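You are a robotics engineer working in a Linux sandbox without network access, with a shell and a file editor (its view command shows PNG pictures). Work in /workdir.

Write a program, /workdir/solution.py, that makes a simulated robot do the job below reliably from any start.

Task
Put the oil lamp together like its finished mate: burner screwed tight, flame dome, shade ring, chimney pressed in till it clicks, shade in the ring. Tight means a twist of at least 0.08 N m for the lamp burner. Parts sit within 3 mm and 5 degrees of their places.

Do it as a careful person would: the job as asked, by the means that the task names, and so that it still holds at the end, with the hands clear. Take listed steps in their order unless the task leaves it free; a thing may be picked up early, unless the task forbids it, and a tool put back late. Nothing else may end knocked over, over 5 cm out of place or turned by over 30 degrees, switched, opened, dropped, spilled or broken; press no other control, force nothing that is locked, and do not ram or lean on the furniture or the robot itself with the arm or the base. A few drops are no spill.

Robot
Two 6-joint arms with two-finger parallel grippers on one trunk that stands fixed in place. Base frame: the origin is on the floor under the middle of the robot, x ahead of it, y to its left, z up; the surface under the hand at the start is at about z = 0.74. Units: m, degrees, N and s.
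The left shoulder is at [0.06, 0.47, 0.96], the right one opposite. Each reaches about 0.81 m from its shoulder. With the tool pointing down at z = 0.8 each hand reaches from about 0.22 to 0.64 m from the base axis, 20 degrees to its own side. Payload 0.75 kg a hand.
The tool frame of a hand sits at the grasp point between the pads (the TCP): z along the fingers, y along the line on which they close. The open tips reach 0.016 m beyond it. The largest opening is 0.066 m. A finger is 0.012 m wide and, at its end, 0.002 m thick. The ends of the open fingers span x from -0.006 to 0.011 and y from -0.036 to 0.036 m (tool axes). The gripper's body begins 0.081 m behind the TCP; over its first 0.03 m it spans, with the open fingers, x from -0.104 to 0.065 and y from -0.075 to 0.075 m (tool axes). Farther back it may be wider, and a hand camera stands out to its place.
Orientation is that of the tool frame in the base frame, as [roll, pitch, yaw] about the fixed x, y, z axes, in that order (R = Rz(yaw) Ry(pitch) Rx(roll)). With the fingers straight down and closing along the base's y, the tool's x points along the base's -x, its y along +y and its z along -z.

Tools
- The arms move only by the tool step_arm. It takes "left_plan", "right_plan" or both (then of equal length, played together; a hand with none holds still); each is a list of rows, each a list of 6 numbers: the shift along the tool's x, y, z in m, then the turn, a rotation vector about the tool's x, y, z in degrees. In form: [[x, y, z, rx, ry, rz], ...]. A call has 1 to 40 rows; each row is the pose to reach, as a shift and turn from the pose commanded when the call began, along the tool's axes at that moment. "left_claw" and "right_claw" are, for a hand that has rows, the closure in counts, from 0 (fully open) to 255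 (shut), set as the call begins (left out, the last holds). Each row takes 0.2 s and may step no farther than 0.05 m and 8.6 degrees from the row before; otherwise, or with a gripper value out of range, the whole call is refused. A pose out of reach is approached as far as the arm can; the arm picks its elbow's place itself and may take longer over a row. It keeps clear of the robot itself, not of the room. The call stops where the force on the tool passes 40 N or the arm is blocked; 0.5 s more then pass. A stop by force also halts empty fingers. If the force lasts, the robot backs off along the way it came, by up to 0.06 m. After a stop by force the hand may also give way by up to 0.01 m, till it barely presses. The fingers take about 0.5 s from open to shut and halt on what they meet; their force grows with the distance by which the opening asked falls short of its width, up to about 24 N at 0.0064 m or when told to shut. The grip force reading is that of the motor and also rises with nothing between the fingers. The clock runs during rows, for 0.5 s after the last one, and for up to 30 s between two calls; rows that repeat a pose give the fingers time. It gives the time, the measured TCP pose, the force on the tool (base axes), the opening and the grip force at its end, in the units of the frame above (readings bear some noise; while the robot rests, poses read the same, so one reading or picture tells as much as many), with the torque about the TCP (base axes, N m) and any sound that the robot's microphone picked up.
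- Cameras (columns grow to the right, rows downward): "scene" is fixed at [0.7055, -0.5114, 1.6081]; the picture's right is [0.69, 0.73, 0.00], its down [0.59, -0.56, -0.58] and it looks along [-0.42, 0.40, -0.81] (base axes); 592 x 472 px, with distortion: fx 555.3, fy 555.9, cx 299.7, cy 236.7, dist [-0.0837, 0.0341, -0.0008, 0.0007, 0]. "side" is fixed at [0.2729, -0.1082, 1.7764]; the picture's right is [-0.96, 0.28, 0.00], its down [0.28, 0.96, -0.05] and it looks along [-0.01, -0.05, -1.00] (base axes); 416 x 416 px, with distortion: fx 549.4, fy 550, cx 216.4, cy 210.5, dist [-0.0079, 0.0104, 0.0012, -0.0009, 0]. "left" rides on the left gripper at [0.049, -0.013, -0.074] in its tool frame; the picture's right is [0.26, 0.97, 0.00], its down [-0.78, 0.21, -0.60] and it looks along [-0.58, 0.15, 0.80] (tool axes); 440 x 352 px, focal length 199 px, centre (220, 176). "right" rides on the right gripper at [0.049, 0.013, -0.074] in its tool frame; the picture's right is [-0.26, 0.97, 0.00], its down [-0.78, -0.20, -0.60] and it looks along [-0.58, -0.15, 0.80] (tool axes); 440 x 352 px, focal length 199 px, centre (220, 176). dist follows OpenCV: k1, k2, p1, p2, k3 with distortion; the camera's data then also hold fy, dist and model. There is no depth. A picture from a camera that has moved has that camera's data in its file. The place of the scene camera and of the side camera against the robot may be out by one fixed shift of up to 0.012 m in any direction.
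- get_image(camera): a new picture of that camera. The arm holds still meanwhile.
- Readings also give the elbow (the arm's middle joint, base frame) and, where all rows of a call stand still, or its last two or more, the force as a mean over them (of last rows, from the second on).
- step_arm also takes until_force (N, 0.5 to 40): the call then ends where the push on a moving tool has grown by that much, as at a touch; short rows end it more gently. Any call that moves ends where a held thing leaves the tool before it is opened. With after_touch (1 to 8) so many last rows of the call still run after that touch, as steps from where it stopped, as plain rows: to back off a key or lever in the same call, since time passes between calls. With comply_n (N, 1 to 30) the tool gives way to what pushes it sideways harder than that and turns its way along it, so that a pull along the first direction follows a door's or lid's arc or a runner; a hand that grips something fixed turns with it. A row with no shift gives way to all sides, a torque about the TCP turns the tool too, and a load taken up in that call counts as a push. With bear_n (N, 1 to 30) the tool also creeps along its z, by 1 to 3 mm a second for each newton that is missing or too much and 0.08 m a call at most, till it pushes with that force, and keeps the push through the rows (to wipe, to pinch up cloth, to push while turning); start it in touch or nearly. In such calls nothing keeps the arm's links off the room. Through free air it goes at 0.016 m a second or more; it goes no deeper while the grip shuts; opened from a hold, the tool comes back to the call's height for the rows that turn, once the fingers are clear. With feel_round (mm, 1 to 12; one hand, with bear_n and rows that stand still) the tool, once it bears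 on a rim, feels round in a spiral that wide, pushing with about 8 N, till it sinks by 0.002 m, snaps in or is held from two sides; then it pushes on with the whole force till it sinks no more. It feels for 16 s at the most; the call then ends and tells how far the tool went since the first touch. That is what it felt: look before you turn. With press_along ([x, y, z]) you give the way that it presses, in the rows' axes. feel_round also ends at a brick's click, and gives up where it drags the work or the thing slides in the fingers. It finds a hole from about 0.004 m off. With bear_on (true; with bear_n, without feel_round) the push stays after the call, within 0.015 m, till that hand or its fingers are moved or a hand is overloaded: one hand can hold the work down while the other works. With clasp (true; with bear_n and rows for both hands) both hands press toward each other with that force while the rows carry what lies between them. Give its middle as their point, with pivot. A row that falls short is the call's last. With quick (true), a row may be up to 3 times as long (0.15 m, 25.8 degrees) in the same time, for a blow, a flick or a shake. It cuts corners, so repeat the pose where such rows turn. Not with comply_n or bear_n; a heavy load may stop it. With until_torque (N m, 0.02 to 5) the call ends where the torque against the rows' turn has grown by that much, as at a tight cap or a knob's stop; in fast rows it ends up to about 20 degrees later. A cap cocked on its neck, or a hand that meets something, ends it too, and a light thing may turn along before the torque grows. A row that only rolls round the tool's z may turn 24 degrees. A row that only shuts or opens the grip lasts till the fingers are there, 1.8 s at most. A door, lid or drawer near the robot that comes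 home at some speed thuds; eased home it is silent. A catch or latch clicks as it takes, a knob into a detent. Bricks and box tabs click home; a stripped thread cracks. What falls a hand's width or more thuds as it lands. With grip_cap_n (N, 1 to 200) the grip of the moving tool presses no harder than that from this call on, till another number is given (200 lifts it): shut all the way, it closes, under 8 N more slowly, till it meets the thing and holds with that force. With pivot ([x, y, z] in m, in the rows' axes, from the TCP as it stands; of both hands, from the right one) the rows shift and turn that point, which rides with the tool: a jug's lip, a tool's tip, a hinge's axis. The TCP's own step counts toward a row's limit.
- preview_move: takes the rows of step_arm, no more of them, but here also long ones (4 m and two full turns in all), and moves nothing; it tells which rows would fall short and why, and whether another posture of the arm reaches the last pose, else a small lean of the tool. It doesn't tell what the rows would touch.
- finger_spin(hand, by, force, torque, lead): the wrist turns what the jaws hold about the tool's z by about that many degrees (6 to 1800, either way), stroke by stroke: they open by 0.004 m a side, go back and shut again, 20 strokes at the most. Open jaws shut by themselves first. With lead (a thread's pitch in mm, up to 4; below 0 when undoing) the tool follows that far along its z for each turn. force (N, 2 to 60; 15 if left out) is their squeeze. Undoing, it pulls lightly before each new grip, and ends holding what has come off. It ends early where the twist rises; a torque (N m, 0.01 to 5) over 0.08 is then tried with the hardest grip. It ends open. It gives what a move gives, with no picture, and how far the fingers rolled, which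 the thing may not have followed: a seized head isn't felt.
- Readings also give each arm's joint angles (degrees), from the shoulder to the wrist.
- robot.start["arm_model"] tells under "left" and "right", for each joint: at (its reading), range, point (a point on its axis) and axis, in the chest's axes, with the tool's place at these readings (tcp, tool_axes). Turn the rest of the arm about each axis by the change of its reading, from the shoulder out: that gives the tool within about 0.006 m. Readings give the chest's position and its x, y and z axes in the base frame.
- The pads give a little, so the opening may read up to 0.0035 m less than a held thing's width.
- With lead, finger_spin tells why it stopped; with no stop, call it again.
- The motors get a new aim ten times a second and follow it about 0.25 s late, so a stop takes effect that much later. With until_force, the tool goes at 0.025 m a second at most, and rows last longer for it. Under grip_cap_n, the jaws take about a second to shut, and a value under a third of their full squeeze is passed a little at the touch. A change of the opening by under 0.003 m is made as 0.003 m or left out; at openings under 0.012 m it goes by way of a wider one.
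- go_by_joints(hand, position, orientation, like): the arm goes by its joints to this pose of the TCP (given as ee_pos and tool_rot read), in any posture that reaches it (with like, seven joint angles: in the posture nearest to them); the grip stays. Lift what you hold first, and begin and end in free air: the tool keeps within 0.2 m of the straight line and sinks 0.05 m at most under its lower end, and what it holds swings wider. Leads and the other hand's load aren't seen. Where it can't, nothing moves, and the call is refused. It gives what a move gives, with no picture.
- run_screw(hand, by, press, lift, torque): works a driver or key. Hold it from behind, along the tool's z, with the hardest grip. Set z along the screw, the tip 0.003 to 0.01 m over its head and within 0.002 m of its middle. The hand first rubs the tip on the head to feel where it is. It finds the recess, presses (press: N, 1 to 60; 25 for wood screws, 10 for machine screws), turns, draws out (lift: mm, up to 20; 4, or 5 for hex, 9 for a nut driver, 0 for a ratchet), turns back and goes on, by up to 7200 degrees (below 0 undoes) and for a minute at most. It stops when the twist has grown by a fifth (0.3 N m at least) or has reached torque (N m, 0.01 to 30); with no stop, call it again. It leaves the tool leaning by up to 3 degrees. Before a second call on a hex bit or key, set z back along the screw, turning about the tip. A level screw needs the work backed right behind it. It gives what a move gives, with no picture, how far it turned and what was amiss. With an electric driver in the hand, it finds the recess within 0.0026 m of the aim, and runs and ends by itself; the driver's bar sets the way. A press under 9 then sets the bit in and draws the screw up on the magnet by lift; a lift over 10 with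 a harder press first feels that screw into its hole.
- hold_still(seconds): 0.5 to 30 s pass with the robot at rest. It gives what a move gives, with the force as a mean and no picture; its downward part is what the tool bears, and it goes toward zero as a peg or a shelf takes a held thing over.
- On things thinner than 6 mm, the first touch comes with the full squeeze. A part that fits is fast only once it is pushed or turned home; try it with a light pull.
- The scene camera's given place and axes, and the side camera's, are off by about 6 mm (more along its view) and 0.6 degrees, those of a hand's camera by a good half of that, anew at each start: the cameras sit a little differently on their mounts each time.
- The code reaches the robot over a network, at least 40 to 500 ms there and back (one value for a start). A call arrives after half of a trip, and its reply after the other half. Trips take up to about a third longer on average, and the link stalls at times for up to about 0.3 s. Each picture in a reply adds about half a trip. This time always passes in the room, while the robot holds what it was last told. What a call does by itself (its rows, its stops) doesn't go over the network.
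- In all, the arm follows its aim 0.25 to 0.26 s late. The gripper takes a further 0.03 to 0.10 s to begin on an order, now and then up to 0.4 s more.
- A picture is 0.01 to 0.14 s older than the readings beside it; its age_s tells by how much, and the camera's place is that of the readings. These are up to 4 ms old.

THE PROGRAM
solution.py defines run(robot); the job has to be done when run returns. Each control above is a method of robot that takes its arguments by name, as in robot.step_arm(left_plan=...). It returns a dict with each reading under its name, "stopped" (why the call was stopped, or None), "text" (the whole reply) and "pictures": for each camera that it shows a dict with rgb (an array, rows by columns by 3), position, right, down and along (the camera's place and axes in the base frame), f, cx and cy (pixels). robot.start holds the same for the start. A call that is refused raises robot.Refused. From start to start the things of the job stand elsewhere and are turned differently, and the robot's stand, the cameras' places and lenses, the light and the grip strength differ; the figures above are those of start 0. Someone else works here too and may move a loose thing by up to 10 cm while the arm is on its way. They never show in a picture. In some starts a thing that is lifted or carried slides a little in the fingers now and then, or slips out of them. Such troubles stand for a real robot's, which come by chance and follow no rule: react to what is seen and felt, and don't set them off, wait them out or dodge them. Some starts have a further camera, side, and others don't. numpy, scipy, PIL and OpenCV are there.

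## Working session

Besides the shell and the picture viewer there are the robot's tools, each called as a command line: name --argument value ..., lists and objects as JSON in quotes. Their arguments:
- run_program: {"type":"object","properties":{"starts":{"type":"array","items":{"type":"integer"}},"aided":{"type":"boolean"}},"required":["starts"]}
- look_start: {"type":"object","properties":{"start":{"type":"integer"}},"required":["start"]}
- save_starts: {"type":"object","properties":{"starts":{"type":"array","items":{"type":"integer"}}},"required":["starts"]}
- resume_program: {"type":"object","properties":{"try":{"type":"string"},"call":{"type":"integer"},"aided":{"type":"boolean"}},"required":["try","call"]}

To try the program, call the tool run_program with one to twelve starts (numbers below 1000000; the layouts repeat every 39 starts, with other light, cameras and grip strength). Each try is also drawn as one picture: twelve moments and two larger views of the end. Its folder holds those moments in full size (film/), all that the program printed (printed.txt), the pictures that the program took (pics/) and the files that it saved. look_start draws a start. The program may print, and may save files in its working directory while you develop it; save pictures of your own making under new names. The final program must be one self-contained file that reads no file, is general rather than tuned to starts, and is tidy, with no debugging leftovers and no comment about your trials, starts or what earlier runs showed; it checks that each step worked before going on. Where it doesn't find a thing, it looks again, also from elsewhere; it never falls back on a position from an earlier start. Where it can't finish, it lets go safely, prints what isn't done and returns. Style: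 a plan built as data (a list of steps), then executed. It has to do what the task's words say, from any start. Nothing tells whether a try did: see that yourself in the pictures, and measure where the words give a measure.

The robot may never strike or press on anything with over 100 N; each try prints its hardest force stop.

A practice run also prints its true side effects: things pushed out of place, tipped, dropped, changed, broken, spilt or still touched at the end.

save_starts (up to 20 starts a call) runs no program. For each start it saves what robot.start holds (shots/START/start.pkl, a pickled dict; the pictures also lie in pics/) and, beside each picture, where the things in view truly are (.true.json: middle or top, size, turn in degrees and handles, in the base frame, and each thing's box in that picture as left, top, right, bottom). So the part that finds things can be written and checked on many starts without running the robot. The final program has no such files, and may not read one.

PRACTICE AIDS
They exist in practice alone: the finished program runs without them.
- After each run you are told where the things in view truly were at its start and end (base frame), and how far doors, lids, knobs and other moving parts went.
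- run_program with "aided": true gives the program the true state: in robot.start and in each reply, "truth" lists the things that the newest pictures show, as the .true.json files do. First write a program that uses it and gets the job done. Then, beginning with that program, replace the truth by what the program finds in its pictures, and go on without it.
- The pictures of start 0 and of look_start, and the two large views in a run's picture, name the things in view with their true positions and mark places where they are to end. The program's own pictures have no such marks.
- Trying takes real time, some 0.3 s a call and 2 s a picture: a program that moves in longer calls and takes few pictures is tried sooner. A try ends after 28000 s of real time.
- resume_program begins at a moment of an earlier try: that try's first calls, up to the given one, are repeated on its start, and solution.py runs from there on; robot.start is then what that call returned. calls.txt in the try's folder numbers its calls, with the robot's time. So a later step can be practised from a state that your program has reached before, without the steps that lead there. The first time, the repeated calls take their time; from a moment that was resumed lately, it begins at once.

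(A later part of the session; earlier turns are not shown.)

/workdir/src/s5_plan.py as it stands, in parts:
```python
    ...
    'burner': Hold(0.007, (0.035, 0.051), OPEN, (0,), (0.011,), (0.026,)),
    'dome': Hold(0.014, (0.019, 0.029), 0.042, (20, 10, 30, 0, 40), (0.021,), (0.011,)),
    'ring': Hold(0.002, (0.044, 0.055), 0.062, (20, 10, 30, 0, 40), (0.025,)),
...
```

```bash
cd /workdir && sed -n 1,420p src/s6_job.py
```

```text
# ---------------------------------------------------------------- the job

LOOKOUTS = [PARKED + [turn, out, -out, 0, 0, 0] for turn, out in ((45, 35), (65, 15), (10, 30))]
PUSH = 0.005
SCREW_PUSH, TIGHT = 16, 0.1
OVER_WHEEL = 0.0145
TRIES = 7


class Job:
    """The skills of which the plan is made."""

    def __init__(self, robot):
        self.arms = Arms(robot)
        self.world = self.arms.world
        self.planner = Planner(self.world)
        self.views = []

    # Looking.

    def look(self, *cameras):
        """Takes new pictures; returns the things seen in them, and those that weren't where they should be."""
        world, seen, missed, self.views = self.world, set(), set(), []
        for name, body in world.bodies.items():
            world.loosen(name, spread(0.3, 0.5) if body.parent in HANDS else 0 if body.parent else NUDGE / 900)
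        for camera in cameras:
            self.views.append(self.arms.picture(camera))
            for name, found in world.observe(self.views[-1]).items():
                if found is not None:
                    (seen if found else missed).add(name)
        seen |= {world.bodies[name].parent for name in seen}
        return seen, missed - seen

    def watch(self, hand):
        """Looks from a hand, and seeks anew whatever has been moved; returns the things seen."""
        world, (seen, missed) = self.world, self.look(hand)
        strays = {name for name in missed if world.bodies[name].parent is None} - {'mate'}
        if strays:
            views = self.views
            strays -= self.look(*self.arms.cameras)[0]
            self.views = ([self.arms.picture(hand)] if strays else views) + self.views
        for name in strays:
            world.lost.add(name)
            if world.search(name, self.views) and world.track(self.views[0], name):
                seen.add(name)
            world.lost.discard(name)
        return seen

    def see(self, hand, name):
        if name not in self.watch(hand):
            if self.world.bodies[name].parent not in HANDS:
                self.world.lose(name)
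            raise Trouble(f'the {name} is not where it was')

    def study(self, name):
        """Makes out from several sides how a part lies that may have toppled."""
        arms, world, turns = self.arms, self.world, TURNS
        target = world.middle(name) + Z * 0.025
        world.lost.add(name)
        for hand in HANDS:
            arms.park(hand)
        self.look(*arms.cameras)
        earlier = []
        for _ in range(2):
            way = cheapest(self.planner.viewpoint(hand, target, turns) for hand in HANDS)
            if way.cost < np.inf:
                turns = [turn for turn in turns if angle(spin(Z, turn) @ X, way.frame[:3, 0]) > 55]
                earlier += self.views
                self.look_from(way)
        if not world.search(name, self.views, earlier):
            raise Trouble(f'the {name} is not where it was')
        if world.tilt(name) < 20:
            world.upset.discard(name)
        else:
            world.studied.add(name)

    def look_from(self, way):
        self.arms.grip(way.hand, OPEN)
        self.approach(way.hand, way.posture)
        self.watch(way.hand)

    def seek(self, name):
        """Looks for a thing in the latest pictures: on the table, and on the lamp if it was last there."""
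        world = self.world
        near = (name in PARTS and name in world.bodies and 'font' in world.known()
                and norm((world.middle(name) - world.middle('font'))[:2]) < 0.06)
        return world.search(name, self.views) or near and world.search_lamp(name, self.views)

    def find(self, *names):
        """Seeks what is missing of these: with the fixed cameras, with the arms out of their way, from the hands."""
        arms, world = self.arms, self.world

        def missing():
            return [name for name in ('mate', 'shade', 'font', *PARTS[:-1]) if name not in world.known()]

        free = [hand for hand in HANDS if not arms.held(hand)]
        stands = [(None, None)] + [(hand, q) for hand in free[::-1] for q in LOOKOUTS]
        for hand, q in stands:
            if not set(names) & set(missing()):
                break
            for other in free:
                arms.park(other) if other != hand else arms.travel(hand, q)
            self.look(*arms.cameras, *([hand] if hand else []))
            for name in missing():
                self.seek(name)
        return not set(names) & set(missing())

    def need(self, *names):
        if not self.find(*names):
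            raise Trouble(f"could not find the {' or the '.join(set(names) - set(self.world.known()))}")

    # Taking and leaving.

    def approach(self, hand, posture):
        for other in HANDS:
            if other != hand:
                self.arms.park(other)
        self.arms.travel(hand, posture)

    def close_in(self, hand, name, grasp, rise, within, height):
        """Brings the open fingers to so far above a grasp, looking after each move."""
        world = self.world
        for _ in range(3):
            before = world.frame(name) @ grasp
            self.arms.settle(hand, shifted(before, Z * rise), FINGERTIP, within, height)
            self.see(hand, name)
            twist = change(before, world.frame(name) @ grasp)
            if norm(twist[:3]) > 0.012 or norm(twist[3:]) > 0.3:
                raise Trouble(f'the {name} has been moved')
            off = carry(world.frame(name) @ grasp, FINGERTIP) + Z * rise - carry(world.frame(hand), FINGERTIP)
            if norm(off[:2]) < within + 0.0005 and abs(off[2]) < height + 0.0005:
                break

    def close(self, hand, name):
        """Shuts the fingers on a part, which centres it between them."""
        world = self.world
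        self.arms.grip(hand, 0)
        held = world.within(name, hand)
        nearest = carry(held, Z * carry(inverse(held), FINGERTIP)[2])
        world.put(name, hand, shifted(held, -Y * nearest[1]), spread([1.5, 0.5, 1.5], [1.5, 3, 1.5]))
        self.arms.feel(hand)

    def grasp(self, name, way):
        """Takes hold of a part; False if a first look calls for another way."""
        arms, world, hand = self.arms, self.world, way.hand
        arms.grip(hand, HOLDS[name].opening)
        self.approach(hand, way.posture)
        self.see(hand, name)
        if name in RODS and name not in world.studied and world.tilt(name) < 20:
            world.find_turn(self.views[0], name)
            return False
        twist = change(way.frame, world.frame(name))
        if norm(twist[:3]) > 0.015 or norm(twist[3:]) > 0.15:
            return False
        top = carry(world.frame(name), SHAPES[name].points())[:, 2].max()
        above = top - carry(world.frame(name) @ way.grasp, FINGERTIP)[2] + 0.008
        self.close_in(hand, name, way.grasp, min(above, 0.045), 0.0015, 0.003)
        self.close_in(hand, name, way.grasp, 0, 0.001, 0.0012)
        self.close(hand, name)
        self.watch(hand)
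        return True

    def pick(self, name, way):
        on_table = self.world.bodies[name].parent is None
        if not self.grasp(name, way):
            return False
        self.lift(way.hand, 0.04 if on_table else None)
        self.watch(way.hand)
        return True

    def bring(self, hand, name, frame):
        """Moves a held part straight to a frame, or against what is in its way."""
        tool = frame @ inverse(self.world.within(name, hand))
        return self.arms.follow(hand, self.arms.line(hand, tool, step=0.006))

    def leave(self, hand, name, parent, rise=None):
        """Opens the fingers, leaving their part on the table or on the lamp, and lifts them."""
        world = self.world
        self.press(hand, name, 0)
        if parent:
            world.mount(name)
        else:
            world.lay(name, world.frame(name), NUDGE / 2)
        self.arms.grip(hand, HOLDS[name].opening)
        self.lift(hand, rise)

    def lift(self, hand, rise=None, least=0.025):
        """Lifts a hand straight up: by so much, or till it and its load are above the things next to them."""
        arms, world = self.arms, self.world
        nearer = self.planner.inwards(hand) if arms.held(hand) == 'font' else None
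        if nearer is not None:
            arms.free_move(hand, arms.line(hand, shifted(nearer, Z * 0.008), step=0.008), learn=False)
            self.watch(hand)
        tool = world.frame(hand)
        if rise is None:
            low = carry(tool, np.vstack([FINGERTIP, *arms.load(hand)]))[:, 2].min()
            tops = [carry(world.frame(name), world.bodies[name].shape.points())[:, 2].max() for name in world.known()
                    if name != arms.held(hand) and norm((world.middle(name) - tool[:3, 3])[:2]) < 0.06]
            rise = max(max(tops, default=TABLE) + 0.012 - low, least)
        for share in (1, 0.75, 0.5, 0.25):
            goal = shifted(tool, Z * rise * share)
            q = posture_near(hand, goal, world.posture(hand))
            if q is not None and leeway(q, HOLDS[arms.held(hand)].bend if arms.held(hand) else 0) > -5:
                stop = arms.follow(hand, arms.line(hand, goal))
                if stop:
                    raise Trouble(f'the {hand} arm was stopped: {stop}')
                break

    def set_down(self, hand, name, shun=None):
        """Sets a held part down on a free place."""
        world, planner = self.world, self.planner
        way = planner.onto_table(hand, name, world.within(hand, name), planner.places(hand, name, shun))
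        if way.cost == np.inf:
            raise Trouble(f'there is no place for the {name}')
        self.approach(hand, way.posture)
        self.watch(hand)
        if clearance(carry(way.frame, SHAPES[name].points()), world.obstacles(name), 0) < 0.01:
            raise Trouble(f'the place for the {name} has been taken')
        self.arms.slide(hand, shifted(way.frame, Z * 0.012) @ inverse(world.within(name, hand)))
        self.watch(hand)
        self.bring(hand, name, shifted(way.frame, -Z * 0.003))
        self.leave(hand, name, None)
        world.studied -= world.upset
        if name not in world.upset:
            self.see(hand, name)

    def empty_hands(self):
        for hand in HANDS:
            if self.arms.held(hand):
                self.set_down(hand, self.arms.held(hand))

    def move(self, name, shun=None):
        """Carries a part to a handier place."""
        for _ in range(4):
            way = self.planner.relay(name, shun)
            if way.cost == np.inf:
                break
            if self.pick(name, way):
                return self.set_down(way.hand, name, shun)
        raise Trouble(f'there is no way to move the {name}')

    def fetch(self, name):
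        """Gets a part into a hand that can put it on the lamp, by way of other places if need be."""
        world, planner = self.world, self.planner
        for _ in range(9):
            self.need('font', name)
            hand = world.bodies[name].parent
            if hand in HANDS:
                way = planner.onto_lamp(hand, name, world.within(hand, name), world.frame('font'))
                if way.cost < np.inf:
                    return way
                self.set_down(hand, name)
                continue
            if name in world.upset - world.studied and hand is None:
                self.study(name)
            way, straight = planner.route(name)
            if way.cost == np.inf:
                blocker = planner.blocker(name)
                if not blocker:
                    break
                self.move(blocker, world.middle(blocker))
            elif self.pick(name, way) and not straight:
                self.set_down(way.hand, name)
        raise Trouble(f'there is no way to take the {name}')

    # At the lamp.

    def aim(self, name, rise, aside=(0, 0)):
        """A held part's frame when it is upright so far above its seat."""
        part, seat = self.world.frame(name), self.world.frame('font') @ pose([*aside, SEAT[name] + rise])
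        return pose(seat[:3, 3], cv2.Rodrigues(np.cross(part[:3, 2], seat[:3, 2]))[0] @ part[:3, :3])

    def misfit(self, name):
        """How far a part is off the lamp's axis, above its seat, and askew."""
        frame = self.world.within(name, 'font')
        return norm(frame[:2, 3]), frame[2, 3] - SEAT[name], angle(frame[:3, 2], Z)

    def sits(self, name, slack):
        """Whether a part is on the lamp, straight and at most so far above its seat."""
        self.need('font', name)
        aside, rise, askew = self.misfit(name)
        return self.world.bodies[name].parent == 'font' and aside < 0.0025 and -0.003 < rise < slack and askew < 4

    def take_seated(self, name):
        """Takes hold of a part where it sits on the lamp; returns the hand."""
        planner, font = self.planner, self.world.frame('font')
        if name == 'burner':
            way = cheapest(planner.onto_lamp(hand, name, upright_grasp(name, 0, 0), font) for hand in HANDS)
        else:
            way = planner.direct(name, self.world.frame(name), planner.servers(name, font))
        if way.cost == np.inf:
            raise Trouble(f'there is no way to take the {name}')
        if name == 'burner':
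            self.arms.grip(way.hand, OPEN)
            self.approach(way.hand, way.posture)
            self.regrip(way.hand)
        elif not self.grasp(name, way):
            raise Trouble(f'the {name} has been moved')
        return way.hand

    def align(self, hand, name, rise):
        world = self.world
        for _ in range(4):
            before, held = world.middle('font'), world.within(name, hand)
            self.arms.settle(hand, self.aim(name, rise) @ inverse(held), held[:3, 3])
            if 'font' not in self.watch(hand) and 'font' not in self.look(*self.arms.cameras)[0]:
                world.lost.add('font')
            if 'font' in world.lost or norm(world.middle('font') - before) > 0.012:
                raise Trouble('the font has been moved')
            if self.misfit(name)[0] < 0.001 and self.misfit(name)[2] < 2:
                break

    def offer(self, name):
        """Fetches a part and lines it up just above its seat; returns the hand."""
        way = self.fetch(name)
        self.approach(way.hand, way.posture)
        before = self.world.middle('font')
        self.watch(way.hand)
        if norm(self.world.middle('font') - before) > 0.025:
            raise Trouble('the font has been moved')
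        for rise in HOLDS[name].rises:
            self.align(way.hand, name, rise)
        return way.hand

    def sink(self, hand, name, depth):
        """Lowers a held part with a light push, feeling round if it stays more than so far above its seat."""
        self.bring(hand, name, self.aim(name, depth - PUSH))
        if self.misfit(name)[1] > depth + 0.002:
            self.watch(hand)
            if self.misfit(name)[2] > 10:
                raise Trouble(f'the {name} has turned in the fingers')
        for radius in (0.001, 0.002, 0.003):
            if self.misfit(name)[1] < depth + 0.002:
                return
            back = inverse(self.world.within(name, hand))
            rise = self.misfit(name)[1] - PUSH
            ring = [self.aim(name, rise, spin(Z, turn)[:2, 0] * radius) @ back for turn in range(0, 361, 45)]
            self.arms.follow(hand, self.arms.line(hand, *ring))
            self.bring(hand, name, self.aim(name, max(depth, self.misfit(name)[1] - 0.004) - PUSH))
        if self.misfit(name)[1] > depth + 0.003:
            raise Trouble(f'the {name} does not go down onto its seat')

    def inspect(self, name):
        """Takes a fresh look from the side at how a part sits on the lamp."""
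        top = carry(self.world.frame('font'), Z * 0.13)
        way = cheapest(self.planner.viewpoint(hand, top) for hand in HANDS)
        if way.cost < np.inf:
            self.world.loosen(name, spread(1.5, 2))
            self.look_from(way)

    def check_seat(self, hand, name):
        if name not in self.watch(hand) or not self.sits(name, 0.0025):
            self.inspect(name)
            if not self.sits(name, 0.0025):
                raise Trouble(f'the {name} does not sit right')
        self.world.seat(name)

    def press(self, hand, name, force):
        return self.arms.press(hand, force, self.world.within(name, hand)[:3, 3])

    def twist(self, hand, name, degrees, **options):
        """Turns a held part clockwise about its own axis, keeping up the push."""
        arms, held = self.arms, self.world.within(name, hand)
        path = [arms.command[hand]]
        start = forward(hand, path[0]) @ held
        for turn in np.linspace(0, degrees, int(degrees / 7.8) + 2)[1:]:
            q = posture_near(hand, start @ pose(axes=spin(Z, -turn)) @ inverse(held), path[-1])
            if q is None:
                raise Trouble('the turn leaves the reach of the arm')
            path.append(q)
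        return arms.send(hand, path[1:], **options)

    def regrip(self, hand):
        """Lets go of the burner, winds the wrist back and takes it again."""
        arms, world = self.arms, self.world
        if arms.held(hand):
            self.leave(hand, 'burner', 'font', 0.03 - carry(world.within(hand, 'burner'), FINGERTIP)[2])
        world.put('burner', 'font', pose(Z * (SEAT['burner'] + 0.002)), spread([0.5, 0.5, 1.5], 1))
        arms.send(hand, np.linspace(arms.command[hand], [*arms.command[hand][:5], -155 * MIRROR[hand]], 16)[1:])
        self.see(hand, 'burner')
        grasp = upright_grasp('burner', 0, heading_of(world.within(hand, 'burner')[:3, 1]) - 90)
        arms.settle(hand, shifted(world.frame('burner') @ grasp, Z * OVER_WHEEL), FINGERTIP, 0.001, 0.0015)
        self.close(hand, 'burner')

    # The steps.

    def survey(self, _):
        for hand in HANDS:
            if not self.arms.in_step[hand]:
                self.arms.jump(hand, PARKED)
        self.find('mate', 'font', *PARTS)
        self.need('font')
        for view in self.views:
            self.world.map_table(view)

    def calibrate(self, _):
        for hand in HANDS:
            for posture in LOOKOUTS:
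                self.approach(hand, posture)
                if self.world.anchor(self.arms.picture(hand)):
                    break

    def place_font(self, name):
        self.empty_hands()
        self.need(name)
        if self.planner.font_should_move():
            self.move(name)

    def screw_in(self, name):
        arms, stops = self.arms, 0
        if self.sits(name, 0.006):
            hand = self.take_seated(name)
        else:
            if not self.planner.workable(self.world.frame('font')):
                self.empty_hands()
                self.move('font')
            hand = self.offer(name)
            self.sink(hand, name, 0.005)
```

```bash
cd /workdir && sed -n 420,540p src/s6_job.py; cat src/s4_arm.py
```

```text
            self.sink(hand, name, 0.005)
        for _ in range(14):
            if MIRROR[hand] * arms.command[hand][5] > 60:
                self.regrip(hand)
            self.press(hand, name, SCREW_PUSH)
            stop = self.twist(hand, name, 135 - MIRROR[hand] * arms.command[hand][5], until_torque=TIGHT)
            stops = stops + 1 if stop and 'torque' in stop else 0
            if stops == 2:
                break
        self.leave(hand, name, 'font')
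        self.check_seat(hand, name)
        if stops < 2:
            raise Trouble(f'the {name} does not get tight')

    def set_on(self, name):
        if not self.sits(name, 0.002):
            hand = self.offer(name)
            self.sink(hand, name, 0)
            self.leave(hand, name, 'font')
            self.check_seat(hand, name)

    def press_in(self, name):
        arms, seated = self.arms, self.sits(name, 0.005)
        if seated and arms.heard_click():
            return
        hand = self.take_seated(name) if seated else self.offer(name)
        arms.sounds = ''
        self.bring(hand, name, self.aim(name, -0.001))
        for force in range(5, 41, 4):
            if arms.heard_click() or self.press(hand, name, force):
                break
        if not arms.heard_click():
            raise Trouble(f'the {name} has not clicked')
        self.leave(hand, name, 'font')
        self.world.put(name, 'font', pose(Z * SEAT[name]), spread(0.7, 1))
        self.check_seat(hand, name)

    def finish(self, name):
        self.inspect(name)
        self.set_on(name)
        for hand in HANDS:
            self.arms.park(hand)
        self.look(*self.arms.cameras)
        for part in PARTS:
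            if not self.sits(part, 0.003):
                raise Trouble(f'the {part} does not sit right')

    # When something goes wrong.

    def recover(self):
        """Keeps what is safely held, leaves what is on the lamp there, lifts the hands and seeks what was lost."""
        arms, world = self.arms, self.world
        for hand in HANDS:
            if arms.held(hand):
                with suppress(Trouble):
                    arms.grip(hand, 0)
            name = arms.held(hand)
            if name in PARTS and 'font' in world.known() and max(self.misfit(name)[:2]) < 0.006:
                self.leave(hand, name, 'font')
            elif world.frame(hand)[2, 3] < TABLE + 0.26:
                if not name:
                    arms.grip(hand, max(world.gap[hand] + 0.012, 0.058))
                self.lift(hand, least=0.05)
            else:
                continue
            self.look(hand)
            for name in sorted(world.lost):
                self.seek(name)

    def attempt(self, step, troubled=False):
        """Does a step, and tries again after trouble of any kind; tells whether it is done."""
        self.arms.sounds = ''
        for tries in range(TRIES):
            try:
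                if tries or troubled:
                    self.recover()
                step.skill(self, step.part)
                return True
            except Exception as trouble:
                print(f'Trouble when I came to {step.words}: {trouble}.')
        return False

    def give_up(self, _):
        self.empty_hands()
        for hand in HANDS:
            self.arms.park(hand)


@dataclass(frozen=True)
class Step:
    words: str
    skill: Callable
    part: str = None


PLAN = [
    Step('find the parts', Job.survey),
    Step('look at the parts from each hand', Job.calibrate),
    Step('stand the font within reach', Job.place_font, 'font'),
    Step('screw the burner tight', Job.screw_in, 'burner'),
    Step('set the flame dome on the burner', Job.set_on, 'dome'),
    Step('set the shade ring on the burner', Job.set_on, 'ring'),
    Step('press the chimney in till it clicks', Job.press_in, 'chimney'),
    Step('set the shade in the ring', Job.set_on, 'shade'),
    Step('clear the hands and check the lamp', Job.finish, 'shade'),
]


def run(robot):
    job = Job(robot)
    for number, step in enumerate(PLAN):
        if not job.attempt(step):
            job.attempt(Step('put everything down', Job.give_up), troubled=True)
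            print('Not done: ' + '; '.join(left.words for left in PLAN[number:]) + '.')
            return
    print('The lamp is put together.')

# ---------------------------------------------------------------- moving

PARKED = np.array([0.0, -42, 132, 0, 85, 0])
CLUTTER_TOP = TABLE + 0.04
STIFFNESS = np.array([43, 265, 227, 10.4, 37, 10.4])
SLOW_END = (0.01, 0.006, 0.003, 0.0015, 0.0005, 0)


def clearance(points, obstacles, floor):
    """How far points keep from the floor, the robot's stand and the obstacles, up to 0.06 m."""
    least = min(points[:, 2].min() - floor, np.maximum(*(points[:, ::2] - [ROBOT_FRONT, ROBOT_TOP]).T).min(), 0.06)
    for shape, back in obstacles:
        local = carry(back, points)
        local = local[norm(local - shape.middle, axis=1) < shape.size + max(least, 0)]
        if len(local):
            least = min(least, shape.distance(local).min())
    return least


def room_at(hand, q, obstacles, gap, load=(), floor=TABLE, grazing=False):
    """The clearance of an arm and its load in a true posture; grazing fingers need only stay above the floor."""
    elbow, wrist, tool = chain(hand, q)
    body = np.vstack([carry(tool, GRIPPER), np.linspace(elbow, wrist, 8)])
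    fingers = np.vstack([finger_cuts(gap, np.linspace(0.016, -0.075, 11)).reshape(-1, 3), *load])
    fingers = carry(tool, fingers)
    below = 0 if grazing and fingers[:, 2].min() > floor else floor
    return min(clearance(body, obstacles, floor), clearance(fingers, obstacles, below))


class Trouble(Exception):
    """A step did not go as it should; it may be tried again."""


class Arms:
    """Moves the arms to true poses, making up for the joints' friction, and takes the pictures."""

    def __init__(self, robot):
        self.robot, self.world = robot, World()
        self.cameras = [camera for camera in ('scene', 'side') if camera in robot.start['pictures']]
        self.read(robot.start)
        self.command = dict(self.world.joints)
        self.in_step, self.sounds = dict.fromkeys(HANDS, False), ''
        self.learnt = {hand: np.zeros((2, 6)) for hand in HANDS}
        self.lag = {hand: np.zeros(6) for hand in HANDS}

    def read(self, reply):
        self.reply = reply
        for hand in HANDS:
            q = np.delete(reply[f'{hand}_joint angles'], 2)
            axes = Rotation.from_euler('xyz', reply[f'{hand}_tool_rot'], degrees=True).as_matrix()
            fine = posture_near(hand, pose(reply[f'{hand}_ee_pos'], axes), q)
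            self.world.joints[hand] = q if fine is None or abs(fine - q).max() > 0.3 else (q + fine) / 2
            self.world.gap[hand] = reply[f'{hand}_finger_gap']

    def call(self, control, **arguments):
        self.read(getattr(self.robot, control)(**arguments))
        self.sounds += str(self.reply.get('heard') or '')
        return self.reply

    def heard_click(self):
        return 'click' in self.sounds or 'snap' in self.sounds

    def feel(self, hand):
        """Makes sure that the fingers still have their part."""
        name, world = self.held(hand), self.world
        if name and not HOLDS[name].gaps[0] < world.gap[hand] < HOLDS[name].gaps[1]:
            world.lay(name, world.frame(name), ON_TABLE)
            world.lose(name)
            raise Trouble(f'the {name} is not between the fingers')

    def picture(self, camera):
        return self.world.view(camera, self.robot.get_image(camera=camera)['pictures'][camera])

    def held(self, hand):
        return next((name for name, body in self.world.bodies.items() if body.parent == hand), None)

    # The joints stop short of their command, by more where they lift the arm.

    def lags(self, hand, q):
        """Reading less command for each joint, after it has gone down (row 0) or up (row 1) in angle."""
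        usual = [[0.15, 4.0 * outreach(hand, q), 0.9, 0.2, 0.22, 0.2], [-0.15, 0.28, 0.12, -0.2, -0.22, -0.2]]
        return usual + self.learnt[hand]

    def resume(self, hand):
        """After a stop, the robot commands the pose that the arm has got to."""
        self.lag[hand] = np.zeros(6)
        self.command[hand] = self.world.joints[hand]
        self.in_step[hand] = False

    def send(self, hand, commands, **options):
        """Plays commanded postures as rows; returns why the robot stopped, if it did."""
        frames = [forward(hand, self.command[hand])]
        for q in commands:
            twist = change(frames[-1], forward(hand, q))
            roll = norm(twist[:3]) < 1e-6 and norm(np.cross(twist[3:], frames[-1][:3, 2])) < 1e-6
            count = int(max(norm(twist[:3]) / 0.045, np.degrees(norm(twist[3:])) / (22 if roll else 8))) + 1
            frames += [nudged(frames[-1], twist * k / count) for k in range(1, count + 1)]
        self.command[hand] = commands[-1]
        for first in range(0, len(frames) - 1, 40):
            rows = [change(np.eye(4), inverse(frames[first]) @ frame) for frame in frames[first + 1:first + 41]]
            plan = [[*map(float, row[:3]), *map(float, np.degrees(row[3:]))] for row in rows]
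            reply = self.call('step_arm', **{f'{hand}_plan': plan}, **options)
            self.in_step[hand] &= 'out of reach' not in reply['text']
            if reply['stopped']:
                self.resume(hand)
                break
        self.feel(hand)
        return reply['stopped']

    def follow(self, hand, path, learn=False):
        """Goes through true postures, each joint commanded ahead by its lag; may learn from what it misses.

        A joint that turns back takes up its play before the arm goes on."""
        commands, last = [], self.world.joints[hand]
        moved = np.zeros(6, int)
        for q in path:
            q = q - self.world.offsets(hand, q - self.world.offsets(hand, q))
            going = abs(q - last) > 0.04
            moved = np.where(going, np.sign(q - last), moved).astype(int)
            lag = np.where(moved, self.lags(hand, q)[(moved + 1) // 2, range(6)], self.lag[hand])
            stages = [last] if abs(lag - self.lag[hand]).max() > 0.35 else []
            last, self.lag[hand] = np.where(going, q, last), lag
            commands += [np.where(moved, stage - lag, self.command[hand]) for stage in stages + [last]]
        stop = self.send(hand, commands)
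        if learn and not stop:
            miss = np.clip(self.world.joints[hand] - last, -0.6, 0.6)
            self.learnt[hand][(moved + 1) // 2, range(6)] += 0.2 * miss * abs(moved)
        return stop

    def line(self, hand, *goals, step=0.015):
        """The true postures along straight lines from where the tool is, with a slow end."""
        start, path = self.world.frame(hand), [self.world.posture(hand)]
        for goal in goals:
            twist = change(start, goal)
            length = max(norm(twist[:3]), np.degrees(norm(twist[3:])) * step / 6, 1e-6)
            ending = [left for left in SLOW_END if left < 0.7 * length] if goal is goals[-1] else [0]
            for left in [*np.linspace(length, ending[0], int((length - ending[0]) / step) + 2)[1:-1], *ending]:
                q = posture_near(hand, nudged(start, twist * (1 - left / length)), path[-1])
                if q is None or leeway(q) < -6:
                    raise Trouble('a straight move leaves the reach of the arm')
                path.append(q)
            start = goal
        return path[1:]

    def free_move(self, hand, path, learn=True):
        """Follows a path through free air."""
        if not self.in_step[hand]:
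            self.jump(hand, self.world.joints[hand] - self.lags(hand, self.world.joints[hand]).mean(0))
        stop = self.follow(hand, path, learn)
        if stop:
            raise Trouble(f'the {hand} arm was stopped: {stop}')

    def slide(self, hand, *goals):
        self.free_move(hand, self.line(hand, *goals))

    def settle(self, hand, goal, point, within=0.0008, height=0.002):
        """Brings a point of the tool to its place in the goal, within so much sideways and in height.

        The shoulder and the elbow have the most play, so the tool always comes from above, and the
        last bit sideways is made up by the base and the wrist."""
        for slack in np.linspace(1, 3, 10):
            now = self.world.frame(hand)
            off, turn = carry(goal, point) - carry(now, point), change(now, goal)[3:]
            aside, askew = norm(off[:2]), np.degrees(norm(turn))
            if aside < within * slack and abs(off[2]) < height * slack ** 0.5 and askew < 1.5:
                return
            if off[2] < -0.005:
                self.slide(hand, shifted(goal, Z * min(height, 0.001)))
            elif off[2] > height or aside > 0.004 or askew > 1.5:
                self.slide(hand, shifted(goal, Z * 0.007), shifted(goal, Z * min(height, 0.001)))
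            elif off[2] < -height:
                self.slide(hand, shifted(now, off * [1, 1, 0.8] if aside > within else Z * off[2] * 0.8))
            else:
                self.trim(hand, point, off, turn)
        if norm(carry(goal, point) - carry(self.world.frame(hand), point)) > 0.005:
            raise Trouble(f'the {hand} arm does not get to its place')

    def trim(self, hand, point, off, turn):
        q, now = self.world.posture(hand), self.world.frame(hand) @ pose(point)
        weights = np.array([1, 1, 0.2, 0.04, 0.04, 0.02])
        slopes = np.array([change(now, forward(hand, q + e * 0.01) @ pose(point)) * 100 * weights
                           for e in np.eye(6)]).T
        wanted, options = np.concatenate([off, turn]) * weights, []
        for joints in ([0], [3], [4], [2], [0, 4], [3, 4], [0, 3], [0, 2]):
            steps = np.zeros(6)
            steps[joints] = np.linalg.lstsq(slopes[:, joints], wanted, rcond=None)[0]
            play = sum(norm(slopes[:, j]) ** 2 * (0.3 if j == 2 else 0.08) ** 2 for j in joints)
            options.append((norm(slopes @ steps - wanted) ** 2 + play + 1e-7 * norm(steps) ** 2, steps))
        steps = min(options, key=lambda option: option[0])[1]
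        self.free_move(hand, [q + steps * share for share in (0.4, 0.7, 0.9, 1)])

    def jump(self, hand, q):
        """Goes by the joints to a read posture, where the robot allows it; that puts the command in step."""
        goal = forward(hand, q)
        turned = Rotation.from_matrix(goal[:3, :3]).as_euler('xyz', degrees=True)
        try:
            reply = self.call('go_by_joints', hand=hand, position=goal[:3, 3].tolist(),
                              orientation=turned.tolist(), like=np.insert(q, 2, 0).tolist())
        except self.robot.Refused:
            return
        if reply['stopped']:
            self.resume(hand)
            raise Trouble(f"the {hand} arm was stopped: {reply['stopped']}")
        self.command[hand], self.lag[hand], self.in_step[hand] = q, self.world.joints[hand] - q, True
        self.feel(hand)

    def press(self, hand, force, point):
        """Commands each joint so far beyond its reading that a point of the tool pushes straight down."""
        q = self.world.joints[hand]
        heights = np.array([carry(forward(hand, q + e * 0.01), point)[2] for e in np.eye(6)])
        levers = (carry(forward(hand, q), point)[2] - heights) / np.radians(0.01)
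        down, up = self.lags(hand, q)
        self.lag[hand] = down + (up - down) * ramp(levers, -0.03, 0.03)
        goal = q - self.lag[hand] + np.degrees(force * levers / STIFFNESS)
        return self.send(hand, np.linspace(self.command[hand], goal, 6)[1:])

    def grip(self, hand, gap):
        counts = int(np.clip(round(255 * (1 - gap / OPEN)), 0, 255))
        self.call('step_arm', **{f'{hand}_plan': [[0] * 6] * 3, f'{hand}_claw': counts})
        if self.reply['stopped']:
            self.resume(hand)
        self.feel(hand)

    # Keeping clear of things.

    def load(self, hand):
        name = self.held(hand)
        return [carry(self.world.within(name, hand), self.world.bodies[name].shape.points())] if name else []

    def travel(self, hand, goal):
        """Goes to a true posture, lifting the arm from the shoulder as far as is needed to pass over things."""
        start, obstacles, load = self.world.posture(hand), self.world.obstacles(), self.load(hand)

        def room(q, floor=TABLE):
            return room_at(hand, q, obstacles, self.world.gap[hand], load, floor)

        def between(a, b):
            return list(np.linspace(a, b, int(max(abs(b - a) / [3, 3, 3, 7, 6, 7])) + 2)[1:])

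        ends, options = [room(start), room(goal)], []
        for lifts in sorted(itertools.product((0, 6, 12, 20, 30, 45, 60), repeat=2), key=sum):
            a, b = (q - np.eye(6)[1] * min(lift, q[1] - JOINT_LOW[1]) for q, lift in zip((start, goal), lifts))
            legs = between(start, a), between(a, b), between(b, goal)
            near = max(norm(forward(hand, q)[:2, 3] - forward(hand, a)[:2, 3]) for q in legs[1]) < 0.05
            wanted = min(0.03, 0.7 * min(ends)) if near else 0.035
            spare = min(min(room(q, TABLE if near else CLUTTER_TOP) for q in legs[1] + [a]) - wanted,
                        *(min(map(room, leg)) - min(0.015, 0.6 * end, end) for leg, end in zip(legs[::2], ends)))
            options.append((spare, legs))
            if spare >= 0:
                break
        spare, legs = max(options, key=lambda option: option[0])
        if spare < -0.012:
            raise Trouble('there is no clear way for the arm')
        path = [q for leg, a in zip(legs, (start, legs[0][-1], legs[1][-1])) if norm(leg[-1] - a) > 0.01 for q in leg]
        if path:
            self.free_move(hand, path, learn=False)

    def park(self, hand):
        if norm(self.world.posture(hand) - PARKED) > 12:
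            self.travel(hand, PARKED)
```

```bash
cd /workdir && cat dev/e13.py; cat dev/short.sh; cat dev/res.py; ls runs | tail -20
```

```text
def experiment(robot):
    job = Job(robot); w = job.world; hand = w.bodies['dome'].parent
    def show(tag):
        out = unit((w.frame(hand)[:3, 3] - SHOULDER[hand]) * [1, 1, 0]); d = w.frame('dome')[:3, 3] - carry(w.frame('font'), Z * SEAT['dome'])
        builtins.print(tag, f'out {d @ out * 1e3:.1f} side {np.cross(Z, out) @ d * 1e3:.1f} up {d[2] * 1e3:.1f} tilt {w.tilt("dome"):.0f}', 'lag', (w.joints[hand] - job.arms.command[hand])[[1, 2, 4]], 'model', job.arms.lag[hand][[1, 2, 4]])
    show('start'); builtins.print(job.arms.lags(hand, w.joints[hand])[:, [1, 2, 4]].ravel())
    for rise in (0.0195, 0.017, 0.014, 0.01, 0.005, 0, -0.005):
        job.bring(hand, 'dome', job.aim('dome', rise)); show(rise)
    job.watch(hand); show('seen')
#!/bin/bash
# compact log: short.sh [rundir]
d=${1:-$(ls -d /workdir/runs/* | tail -1)}; [ -d "$d" ] || d=$(ls -d /workdir/runs/$1 2>/dev/null || ls -d /workdir/runs/$1* | head -1)
sed -E "s/  */ /g; s/ step / /; s/\[ /[/g; s/ \]/]/g; s/, 'grip_cap_n': 200//; s/\{'(right|left)_claw': ([0-9]+)\}/claw\2/; s/ [0-9.]+s ([lr]) n=/ \1/; s/ \(the readings are from after the stop\)//; s/ stops so far: [0-9]+, the hardest at [0-9]+ N//; s/(stopped in row [0-9]+[^;]*);.*/\1/; s/, /,/g; s/gap /g/; s/ F \[[^]]*\] \[[^]]*\]//" $d/log.txt
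"""res.py prefix: troubles and sounds per run"""
import sys,glob,re
for d in sorted(glob.glob(f'/workdir/runs/{sys.argv[1]}*')):
    p=open(d+'/printed.txt').read().strip().split('\n'); c=open(d+'/calls.txt').read()
    print(d.split('/')[-1],[l.split(': ',1)[-1] for l in p if 'put together' not in l])
042_start6
043_start12
043_start2
043_start21
043_start3
043_start30
043_start36
044_start100
044_start101
044_start102
044_start103
044_start104
044_start105
044_start106
044_start107
044_start108
044_start109
044_start110
044_start111
045_start111
```

```bash
cd /workdir && cat dev/harness.py; python3 dev/res.py 044; python3 dev/res.py 03
```

```text
# ======== development harness
import pickle, builtins, time as _time, copy as _copy, traceback, base64, zlib
np.set_printoptions(linewidth=220, suppress=True, precision=2)
_LOG = open('log.txt', 'w')
def note(*a): builtins.print(*a, file=_LOG, flush=True)
def print(*a): builtins.print(*a); note('PRINT', *a)
_TRUE={'china lamp font':'font','lamp burner':'burner','flame dome':'dome','shade ring':'ring','lamp shade':'shade','lamp chimney':'chimney','finished oil lamp':'mate'}
def _snap(w):
    d = {k: _copy.deepcopy(v) for k, v in w.__dict__.items() if k not in ('bodies', 'options', 'last_fit')}
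    d['bodies'] = {n: (b.parent, b.base.copy()) for n, b in w.bodies.items()}
    return d
def _restore(w, d):
    for n, (p, b) in d['bodies'].items(): w.put(n, p, b, np.eye(6))
    w.__dict__.update({k: v for k, v in d.items() if k != 'bodies'})
class _Proxy:
    def __init__(s, robot):
        s.robot, s.start, s.Refused, s.n, s.looks, s.calls, s.truth = robot, robot.start, robot.Refused, _RESUME_AT, [], [], {}
        s.seen(robot.start)
    def seen(s, r):
        s.fresh = {_TRUE[t['name']]: t for t in r.get('truth', []) if t['name'] in _TRUE}; s.truth.update(s.fresh)
        if 'burner' in s.fresh:
            t = s.fresh['burner']; t['centre'] = np.array(t['centre']) - spin(Z, t['yaw']) @ [0.005, 0, 0]
    def __getattr__(s, name):
        def f(**k):
            try: r = getattr(s.robot, name)(**k)
            except s.Refused as e: note('REFUSED', name, e); raise
            s.n += 1; s.seen(r)
            s.calls.append((s.n, name, k, {a: b for a, b in r.items() if a != 'pictures'}))
            if name == 'get_image': s.pic = (s.n, k['camera'], {a: b for a, b in r['pictures'][k['camera']].items() if a != 'rgb'})
            elif name != 'preview_move':
                h = k.get('hand') or ('left' if 'left_plan' in k else 'right'); extra = {a: b for a, b in k.items() if a not in ('left_plan', 'right_plan', 'position', 'orientation', 'like', 'hand')}
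                note(f"#{s.n} {r['time']:.1f}s {name[:4]} {h[0]} n={len(k.get(h + '_plan', []))}", extra or '', (np.array(r[h + '_ee_pos']) * 1e3).round(1), 'gap', round(r[h + '_finger_gap'] * 1e3, 1), 'F', r[h + '_wrist_force'], r[h + '_ft_torque'], *[l for l in r['text'].split('\n') if not l.startswith(('time', 'left_', 'right_', 'chest', 'right joints', 'left joints'))])
            return r
        return f
_RESUME_AT, _STATE = 0, None
def _wrap(cls, name, before=None, after=None):
    old = getattr(cls, name)
    def new(self, *a, **k):
        if before: before(self, *a, **k)
        r = old(self, *a, **k)
        if after: after(self, r, *a, **k)
        return r
    setattr(cls, name, new)
def _before_view(w, camera, picture):
    if hasattr(_P, 'pic') and 'pic' in _P.__dict__: _P.looks.append((*_P.pic, _snap(w), dict(_P.fresh)))
def _after_track(w, r, view, name):
    if r is not None:
        f = w.last_fit; _T.append(f"{name[:2] if ' ' not in name else 'ms'}{'' if r else '!'}:{f.quality:.2f}/{f.share:.1f}/{w.surprise if f.quality > 0.5 else -1:.0f}" if f.share else name[:2] + ':none')
def _after_observe(w, r, view, *but):
    if but: return
    o = []
    for n, t in _P.fresh.items():
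        if n in w.bodies and r.get(n) and n != 'mate': o.append(f"{n[:2]}{((w.middle(n) - t['centre']) * 1e3).round(1)}" + (f"t{angle(w.frame(n)[:3, 2], Z):.1f}/{t['tilt']}" if w.bodies[n].parent or n in w.upset else ''))
    note(f'#{_P.n} look {view.camera}', *_T, '| err', *o); _T.clear()
def _after_search(w, r, name, views, earlier=()): note('search', name, [v.camera for v in [*views, *earlier]], r, np.round(sorted([e for e, f in w.options])[::-1][:3], 2), (w.middle(name).round(3).tolist(), round(w.tilt(name))) if r else '', 'true tilt', _P.truth.get(name, {}).get('tilt'), [(round(float(e), 2), round(angle(f[:3, 2], Z))) for e, f in sorted(w.options, key=lambda o: -o[0])[:6]] if name in w.upset else ''); _T.clear()
def _after_settle(a, r, hand, goal, point, *x, **k): note('  settle', (carry(a.world.frame(hand), point) - carry(goal, point)) * 1e3, np.degrees(change(goal, a.world.frame(hand))[3:]), 'q', a.world.posture(hand).round(0))
_T = []
_wrap(World, 'view', _before_view); _wrap(World, 'track', None, _after_track); _wrap(World, 'observe', None, _after_observe); _wrap(World, 'search', None, _after_search)
_wrap(World, 'fit_fingers', None, lambda w, r, v: note('fingers', v.camera, r, w.state[w.slot[v.camera, 'mount']][:3] * 1e3))
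_wrap(Arms, 'settle', None, _after_settle)
_wrap(World, 'find_turn', None, lambda w, r, v, n: note('turn', n, w.spoke_score.max().round(2), np.median(w.spoke_score).round(2), round(heading_of(w.frame(n)[:3, 0])), _P.truth.get(n, {}).get('yaw', 0)))
for _n in ('pick', 'set_down', 'move', 'align', 'sink', 'regrip', 'leave', 'find', 'inspect', 'take_seated'):
    _wrap(Job, _n, (lambda n: lambda j, *a: note('>>', n, *[(x.hand, round(float(x.cost), 2), round(angle(-x.grasp[:3, 2], Z)), x.posture.round(0).tolist()) if isinstance(x, Way) else x for x in a]) if n != 'find' else None)(_n))
_wrap(Job, 'bring', None, lambda j, r, hand, name, frame: note('  misfit', (j.world.within(name, 'font')[:3, 3] - Z * SEAT.get(name, 0)) * 1e3, round(j.world.tilt(name), 1)) if name != 'font' else None)
_wrap(Job, 'check_seat', None, lambda j, r, hand, name: note('  seat', name, np.array(j.misfit(name)) * [1e3, 1e3, 1]))
def mark(job, label):
    note('MARK', label, _P.n)
    d = dict(world=_snap(job.world), arms={k: _copy.deepcopy(v) for k, v in job.arms.__dict__.items() if k not in ('robot', 'world', 'reply')}, job={k: _copy.deepcopy(v) for k, v in job.__dict__.items() if k not in ('arms', 'world', 'views', 'view', 'planner')})
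    pickle.dump(d, open(f'mark_{_P.n}.pkl', 'wb'))
_run = run
def run(robot):
    global _P
    _P = _Proxy(robot); t = _time.time()
    try: (globals().get('experiment') or _run)(_P)
    except Exception: note(traceback.format_exc()); builtins.print(traceback.format_exc()[-300:])
    finally:
        pickle.dump((_P.looks, _P.calls), open('looks.pkl', 'wb')); note('real', round(_time.time() - t), 'cpu', round(_time.process_time()))

def truth(job, *names, cam='scene'):
    _P.get_image(camera=cam); note('  truth', *[f"{n} {(np.array(_P.fresh[n]['centre']) * 1e3).round(1)} yaw {_P.fresh[n]['yaw']} tilt {_P.fresh[n]['tilt']} {({k: v for k, v in _P.fresh[n].items() if k not in ('name', 'centre', 'size', 'yaw', 'tilt', 'foot_top_z', 'box')}) or ''};" for n in names if n in _P.fresh])

_wrap(Arms, 'press', lambda a, h, f, p: setattr(a, '_q0', a.world.joints[h]), lambda a, r, h, f, p: note('  press', f, 'moved', a.world.joints[h] - a._q0, 'lag', a.world.joints[h] - a.command[h]))
_wrap(World, 'search_lamp', None, lambda w, r, name, views: (note('search_lamp', name, r, np.round(sorted([e for e, f in w.options])[::-1][:3], 2), (w.within(name, 'font')[:3, 3] - Z * SEAT[name]) * 1e3 if r else '', w.tilt(name) if r else ''), _T.clear()))
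_wrap(Job, 'recover', lambda j: note('>> recover'))
def _attempt(job, step, troubled=False, old=Job.attempt):
    if step.words in job.__dict__.setdefault('done', set()): return True
    note('STEP', step.words); ok = old(job, step, troubled)
    if ok: job.done.add(step.words); mark(job, step.part)
    return ok
Job.attempt = _attempt
def _job_init(job, robot, old=Job.__init__):
    if _STATE: robot.start.setdefault('pictures', {})
    old(job, robot)
    if _STATE:
        d = pickle.loads(zlib.decompress(base64.b64decode(_STATE))); _restore(job.world, d['world']); job.arms.__dict__.update(d['arms']); job.__dict__.update(d['job'])
Job.__init__ = _job_init
_wrap(Job, 'offer', None, lambda j, r, name: mark(j, 'offered ' + name))

_wrap(Job, 'inspect', None, lambda j, r, name: note('  inspected', *[f"{n}{np.array(j.misfit(n)) * [1e3, 1e3, 1]}" for n in PARTS if n in j.world.bodies and j.world.bodies[n].parent == 'font']))
_wrap(World, 'anchor', None, lambda w, r, v: (note('anchor', v.camera, r, np.degrees(w.state[w.slot[v.camera, 'joints']])), _T.clear()))
044_start100 []
044_start101 []
044_start102 []
044_start103 []
044_start104 []
044_start105 []
044_start106 ['the shade has been moved.']
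044_start107 ['the chimney is not between the fingers.', 'the chimney is not between the fingers.']
044_start108 ['the burner is not between the fingers.', 'the ring is not between the fingers.']
044_start109 ['the shade is not where it was.']
044_start110 ['the chimney is not where it was.']
044_start111 ['the dome has turned in the fingers.']
030_start32 ['']
031_start10 []
031_start11 []
031_start12 ['the dome has been moved.', 'the dome does not go down onto its seat.']
031_start13 []
031_start14 []
031_start15 []
031_start16 []
031_start17 []
031_start18 ['the burner is not between the fingers.', 'the chimney is not between the fingers.']
031_start20 []
031_start32 ['the left arm was stopped: stopped in row 4 (left hand): the force on the tool passed its limit at 40 N (the readings are from after the stop); the commanded pose is now the measured one.', 'the left arm was stopped: stopped in row 6 (left hand): the force on the tool passed its limit at 40 N (the readings are from after the stop); the commanded pose is now the measured one.', 'the left arm was stopped: stopped in row 6 (left hand): the force on the tool passed its limit at 40 N (the readings are from after the stop); the commanded pose is now the measured one.', 'the left arm was stopped: stopped in row 7 (left hand): the force on the tool passed its limit at 40 N (the readings are from after the stop); the commanded pose is now the measured one.', 'the left arm was stopped: stopped in row 4 (left hand): the force on the tool passed its limit at 40 N (the readings are from after the stop); the commanded pose is now the measured one.', 'the left arm was stopped: stopped in row 4 (left hand): the force on the tool passed its limit at 40 N (the readings are from after the stop); the commanded pose is now the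 measured one.', 'the left arm was stopped: stopped in row 4 (left hand): the force on the tool passed its limit at 40 N (the readings are from after the stop); the commanded pose is now the measured one.', 'the left arm was stopped: stopped in row 4 (left hand): the force on the tool passed its limit at 40 N (the readings are from after the stop); the commanded pose is now the measured one.', 'the left arm was stopped: stopped in row 3 (left hand): the force on the tool passed its limit at 40 N (the readings are from after the stop); the commanded pose is now the measured one.', 'the left arm was stopped: stopped in row 4 (left hand): the force on the tool passed its limit at 40 N (the readings are from after the stop); the commanded pose is now the measured one.', 'the left arm was stopped: stopped in row 4 (left hand): the force on the tool passed its limit at 40 N (the readings are from after the stop); the commanded pose is now the measured one.', 'the left arm was stopped: stopped in row 4 (left hand): the force on the tool passed its limit at 40 N (the readings are from after the stop); the commanded pose is now the measured one.', 'the left arm was stopped: stopped in row 3 (left hand): the force on the tool passed its limit at 40 N (the readings are from after the stop); the commanded pose is now the measured one.', 'the left arm was stopped: stopped in row 3 (left hand): the force on the tool passed its limit at 40 N (the readings are from after the stop); the commanded pose is now the measured one.', 'stand the font within reach; screw the burner tight; set the flame dome on the burner; set the shade ring on the burner; press the chimney in till it clicks; set the shade in the ring; clear the hands and check the lamp.']
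031_start33 []
032_start21 ['the ring is not between the fingers.', 'the chimney is not between the fingers.', 'the shade is not between the fingers.']
032_start22 []
032_start23 ['the chimney is not between the fingers.', 'the shade does not go down onto its seat.']
032_start24 []
032_start26 []
032_start28 ['the shade is not between the fingers.']
032_start29 []
032_start30 []
032_start31 ['the ring is not between the fingers.']
032_start32 ['the chimney is not between the fingers.', 'the shade is not between the fingers.']
032_start35 []
032_start36 []
033_start76 ['the chimney is not where it was.']
033_start77 []
033_start78 []
033_start79 []
033_start80 []
033_start81 []
033_start82 ['the ring does not go down onto its seat.', 'the ring does not go down onto its seat.', 'the ring does not go down onto its seat.']
033_start83 []
033_start84 []
033_start85 []
033_start86 []
033_start87 []
034_start82 ['the shade does not sit right.']
035_start82 ['the ring has turned in the fingers.']
036_start0 ['dome 0.035 tilt 90 moved [-86.  31.  -0.]; burner 0.035 tilt 0 moved [-5.  3.  0.]; burner 0.05 tilt 0 moved [ 4. -1.  0.]; burner 0.07 tilt 115 moved [32. 35.  1.]; ring 0.035 tilt 0 moved [-4.  2. -0.]; ring 0.05 tilt 0 moved [-4.  2. -0.]; ring 0.07 tilt 0 moved [-3.  3. -0.]; ring 0.1 tilt 0 moved [-4.  2. -0.];']
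036_start38 ['dome 0.035 tilt 180 moved [-41.  18.   1.]; burner 0.035 tilt 0 moved [7. 0. 0.]; burner 0.05 tilt 0 moved [-2. -1. 48.]; burner the burner is not where it was', 'ring 0.035 tilt 0 moved [-4. -0. -0.]; ring 0.05 tilt 0 moved [-5.  2. -0.]; ring 0.07 tilt 0 moved [-5.  3. -0.]; ring 0.1 tilt 0 moved [-4.  2. -0.];']
036_start8 ['dome 0.035 tilt 0 moved [ 8. -5. -0.]; dome 0.05 tilt 90 moved [  6. -18.  -0.]; burner 0.035 tilt 50 moved [ -4. -26.  -1.]; ring the ring is not between the fingers']
036_start9 ['dome 0.035 tilt 90 moved [16. 21. -0.]; burner 0.035 tilt 50 moved [-21.  -4.  -1.]; ring 0.035 tilt 0 moved [ 2. -1. -0.]; ring 0.05 tilt 0 moved [ 3. -0. -0.]; ring 0.07 tilt 0 moved [ 1. -1. -0.]; ring 0.1 tilt 0 moved [ 3. -2. -0.];']
037_start58 ['the left arm does not get to its place.']
037_start64 ['the chimney is not between the fingers.']
037_start66 []
037_start73 []
037_start88 ['the chimney is not between the fingers.']
037_start89 []
037_start90 []
037_start91 []
037_start92 []
037_start93 ['the burner has been moved.']
037_start94 []
037_start95 ['the burner is not where it was.']
038_start0 ['the burner is not between the fingers.', 'a straight move leaves the reach of the arm.', 'a straight move leaves the reach of the arm.', 'a straight move leaves the reach of the arm.', 'the burner is not where it was.', 'the burner is not where it was.', 'the burner is not where it was.', 'screw the burner tight; set the flame dome on the burner.']
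038_start13 ['DROP burner 50', 'the burner is not between the fingers.', 'there is no way to move the ring.', 'there is no way to move the ring.', 'there is no way to move the ring.', 'there is no way to move the ring.', 'there is no way to move the ring.', 'there is no way to move the ring.', 'screw the burner tight; set the flame dome on the burner.']
038_start15 ['DROP burner 50', 'the burner is not between the fingers.', 'the burner is not where it was.', 'the burner is not where it was.', 'the burner is not between the fingers.', 'the burner is not where it was.', 'there is no way to take the burner.', 'the burner is not where it was.', 'screw the burner tight; set the flame dome on the burner.']
038_start38 ['DROP burner 0', 'the burner is not between the fingers.', 'DROP burner 50', 'the burner is not between the fingers.', 'the burner is not where it was.', 'the burner is not where it was.', 'the burner is not between the fingers.', 'the burner is not where it was.', 'the burner is not where it was.', 'screw the burner tight; set the flame dome on the burner.']
038_start8 ['DROP burner 34', 'the burner is not between the fingers.', 'the burner is not where it was.', 'the burner is not where it was.', 'the burner is not between the fingers.', 'the burner is not between the fingers.', 'the burner is not where it was.', 'the burner is not between the fingers.', 'screw the burner tight; set the flame dome on the burner.']
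038_start9 ['DROP burner 50', 'the burner is not between the fingers.', 'the burner is not where it was.', 'the burner is not where it was.', 'the burner is not where it was.', 'the burner is not where it was.', 'the burner is not between the fingers.', 'the burner is not where it was.', 'screw the burner tight; set the flame dome on the burner.']
039_start0 ['dome 0; dome 90; burner 0; burner 50;']
039_start13 ['dome 0; dome 90; burner 0; burner 50;']
039_start16 ['dome 0; dome the dome has been moved', 'burner 0; burner 50;']
039_start17 ['dome 0; dome 90; burner 0; burner 50;']
039_start2 ['dome 0; dome no way', 'burner 0; burner the burner is not where it was']
039_start25 ['dome 0; dome 90; burner 0; burner 50;']
039_start3 ['dome 0; burner 0; burner 115;']
039_start34 ['dome 0; dome 90; burner 0; burner 115;']
039_start38 ['dome 0; dome 90; burner 0; burner 50;']
039_start6 ['dome 0; dome 90; burner 0; burner 50;']
039_start8 ['dome 0; dome 90; burner 0; burner 50;']
039_start9 ['dome 0; dome 90; burner 0; burner 50;']
```

```bash
cd /workdir && sed -i "s/'dome': Hold(0.014, (0.019, 0.029), 0.042, (20, 10, 30, 0, 40), (0.021,), (0.011,)),/'dome': Hold(0.014, (0.019, 0.029), 0.042, (20, 10, 30, 0, 40), (0.021, 0.012), (0.011,)),/" src/s5_plan.py && grep -n "'dome': Hold" src/s5_plan.py && python3 dev/mk.py && grep -l "dome has turned\|dome does not go down" runs/*/printed.txt
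```

```text
20:    'dome': Hold(0.014, (0.019, 0.029), 0.042, (20, 10, 30, 0, 40), (0.021, 0.012), (0.011,)),
runs/031_start12/printed.txt
runs/041_start9/printed.txt
runs/044_start111/printed.txt
```

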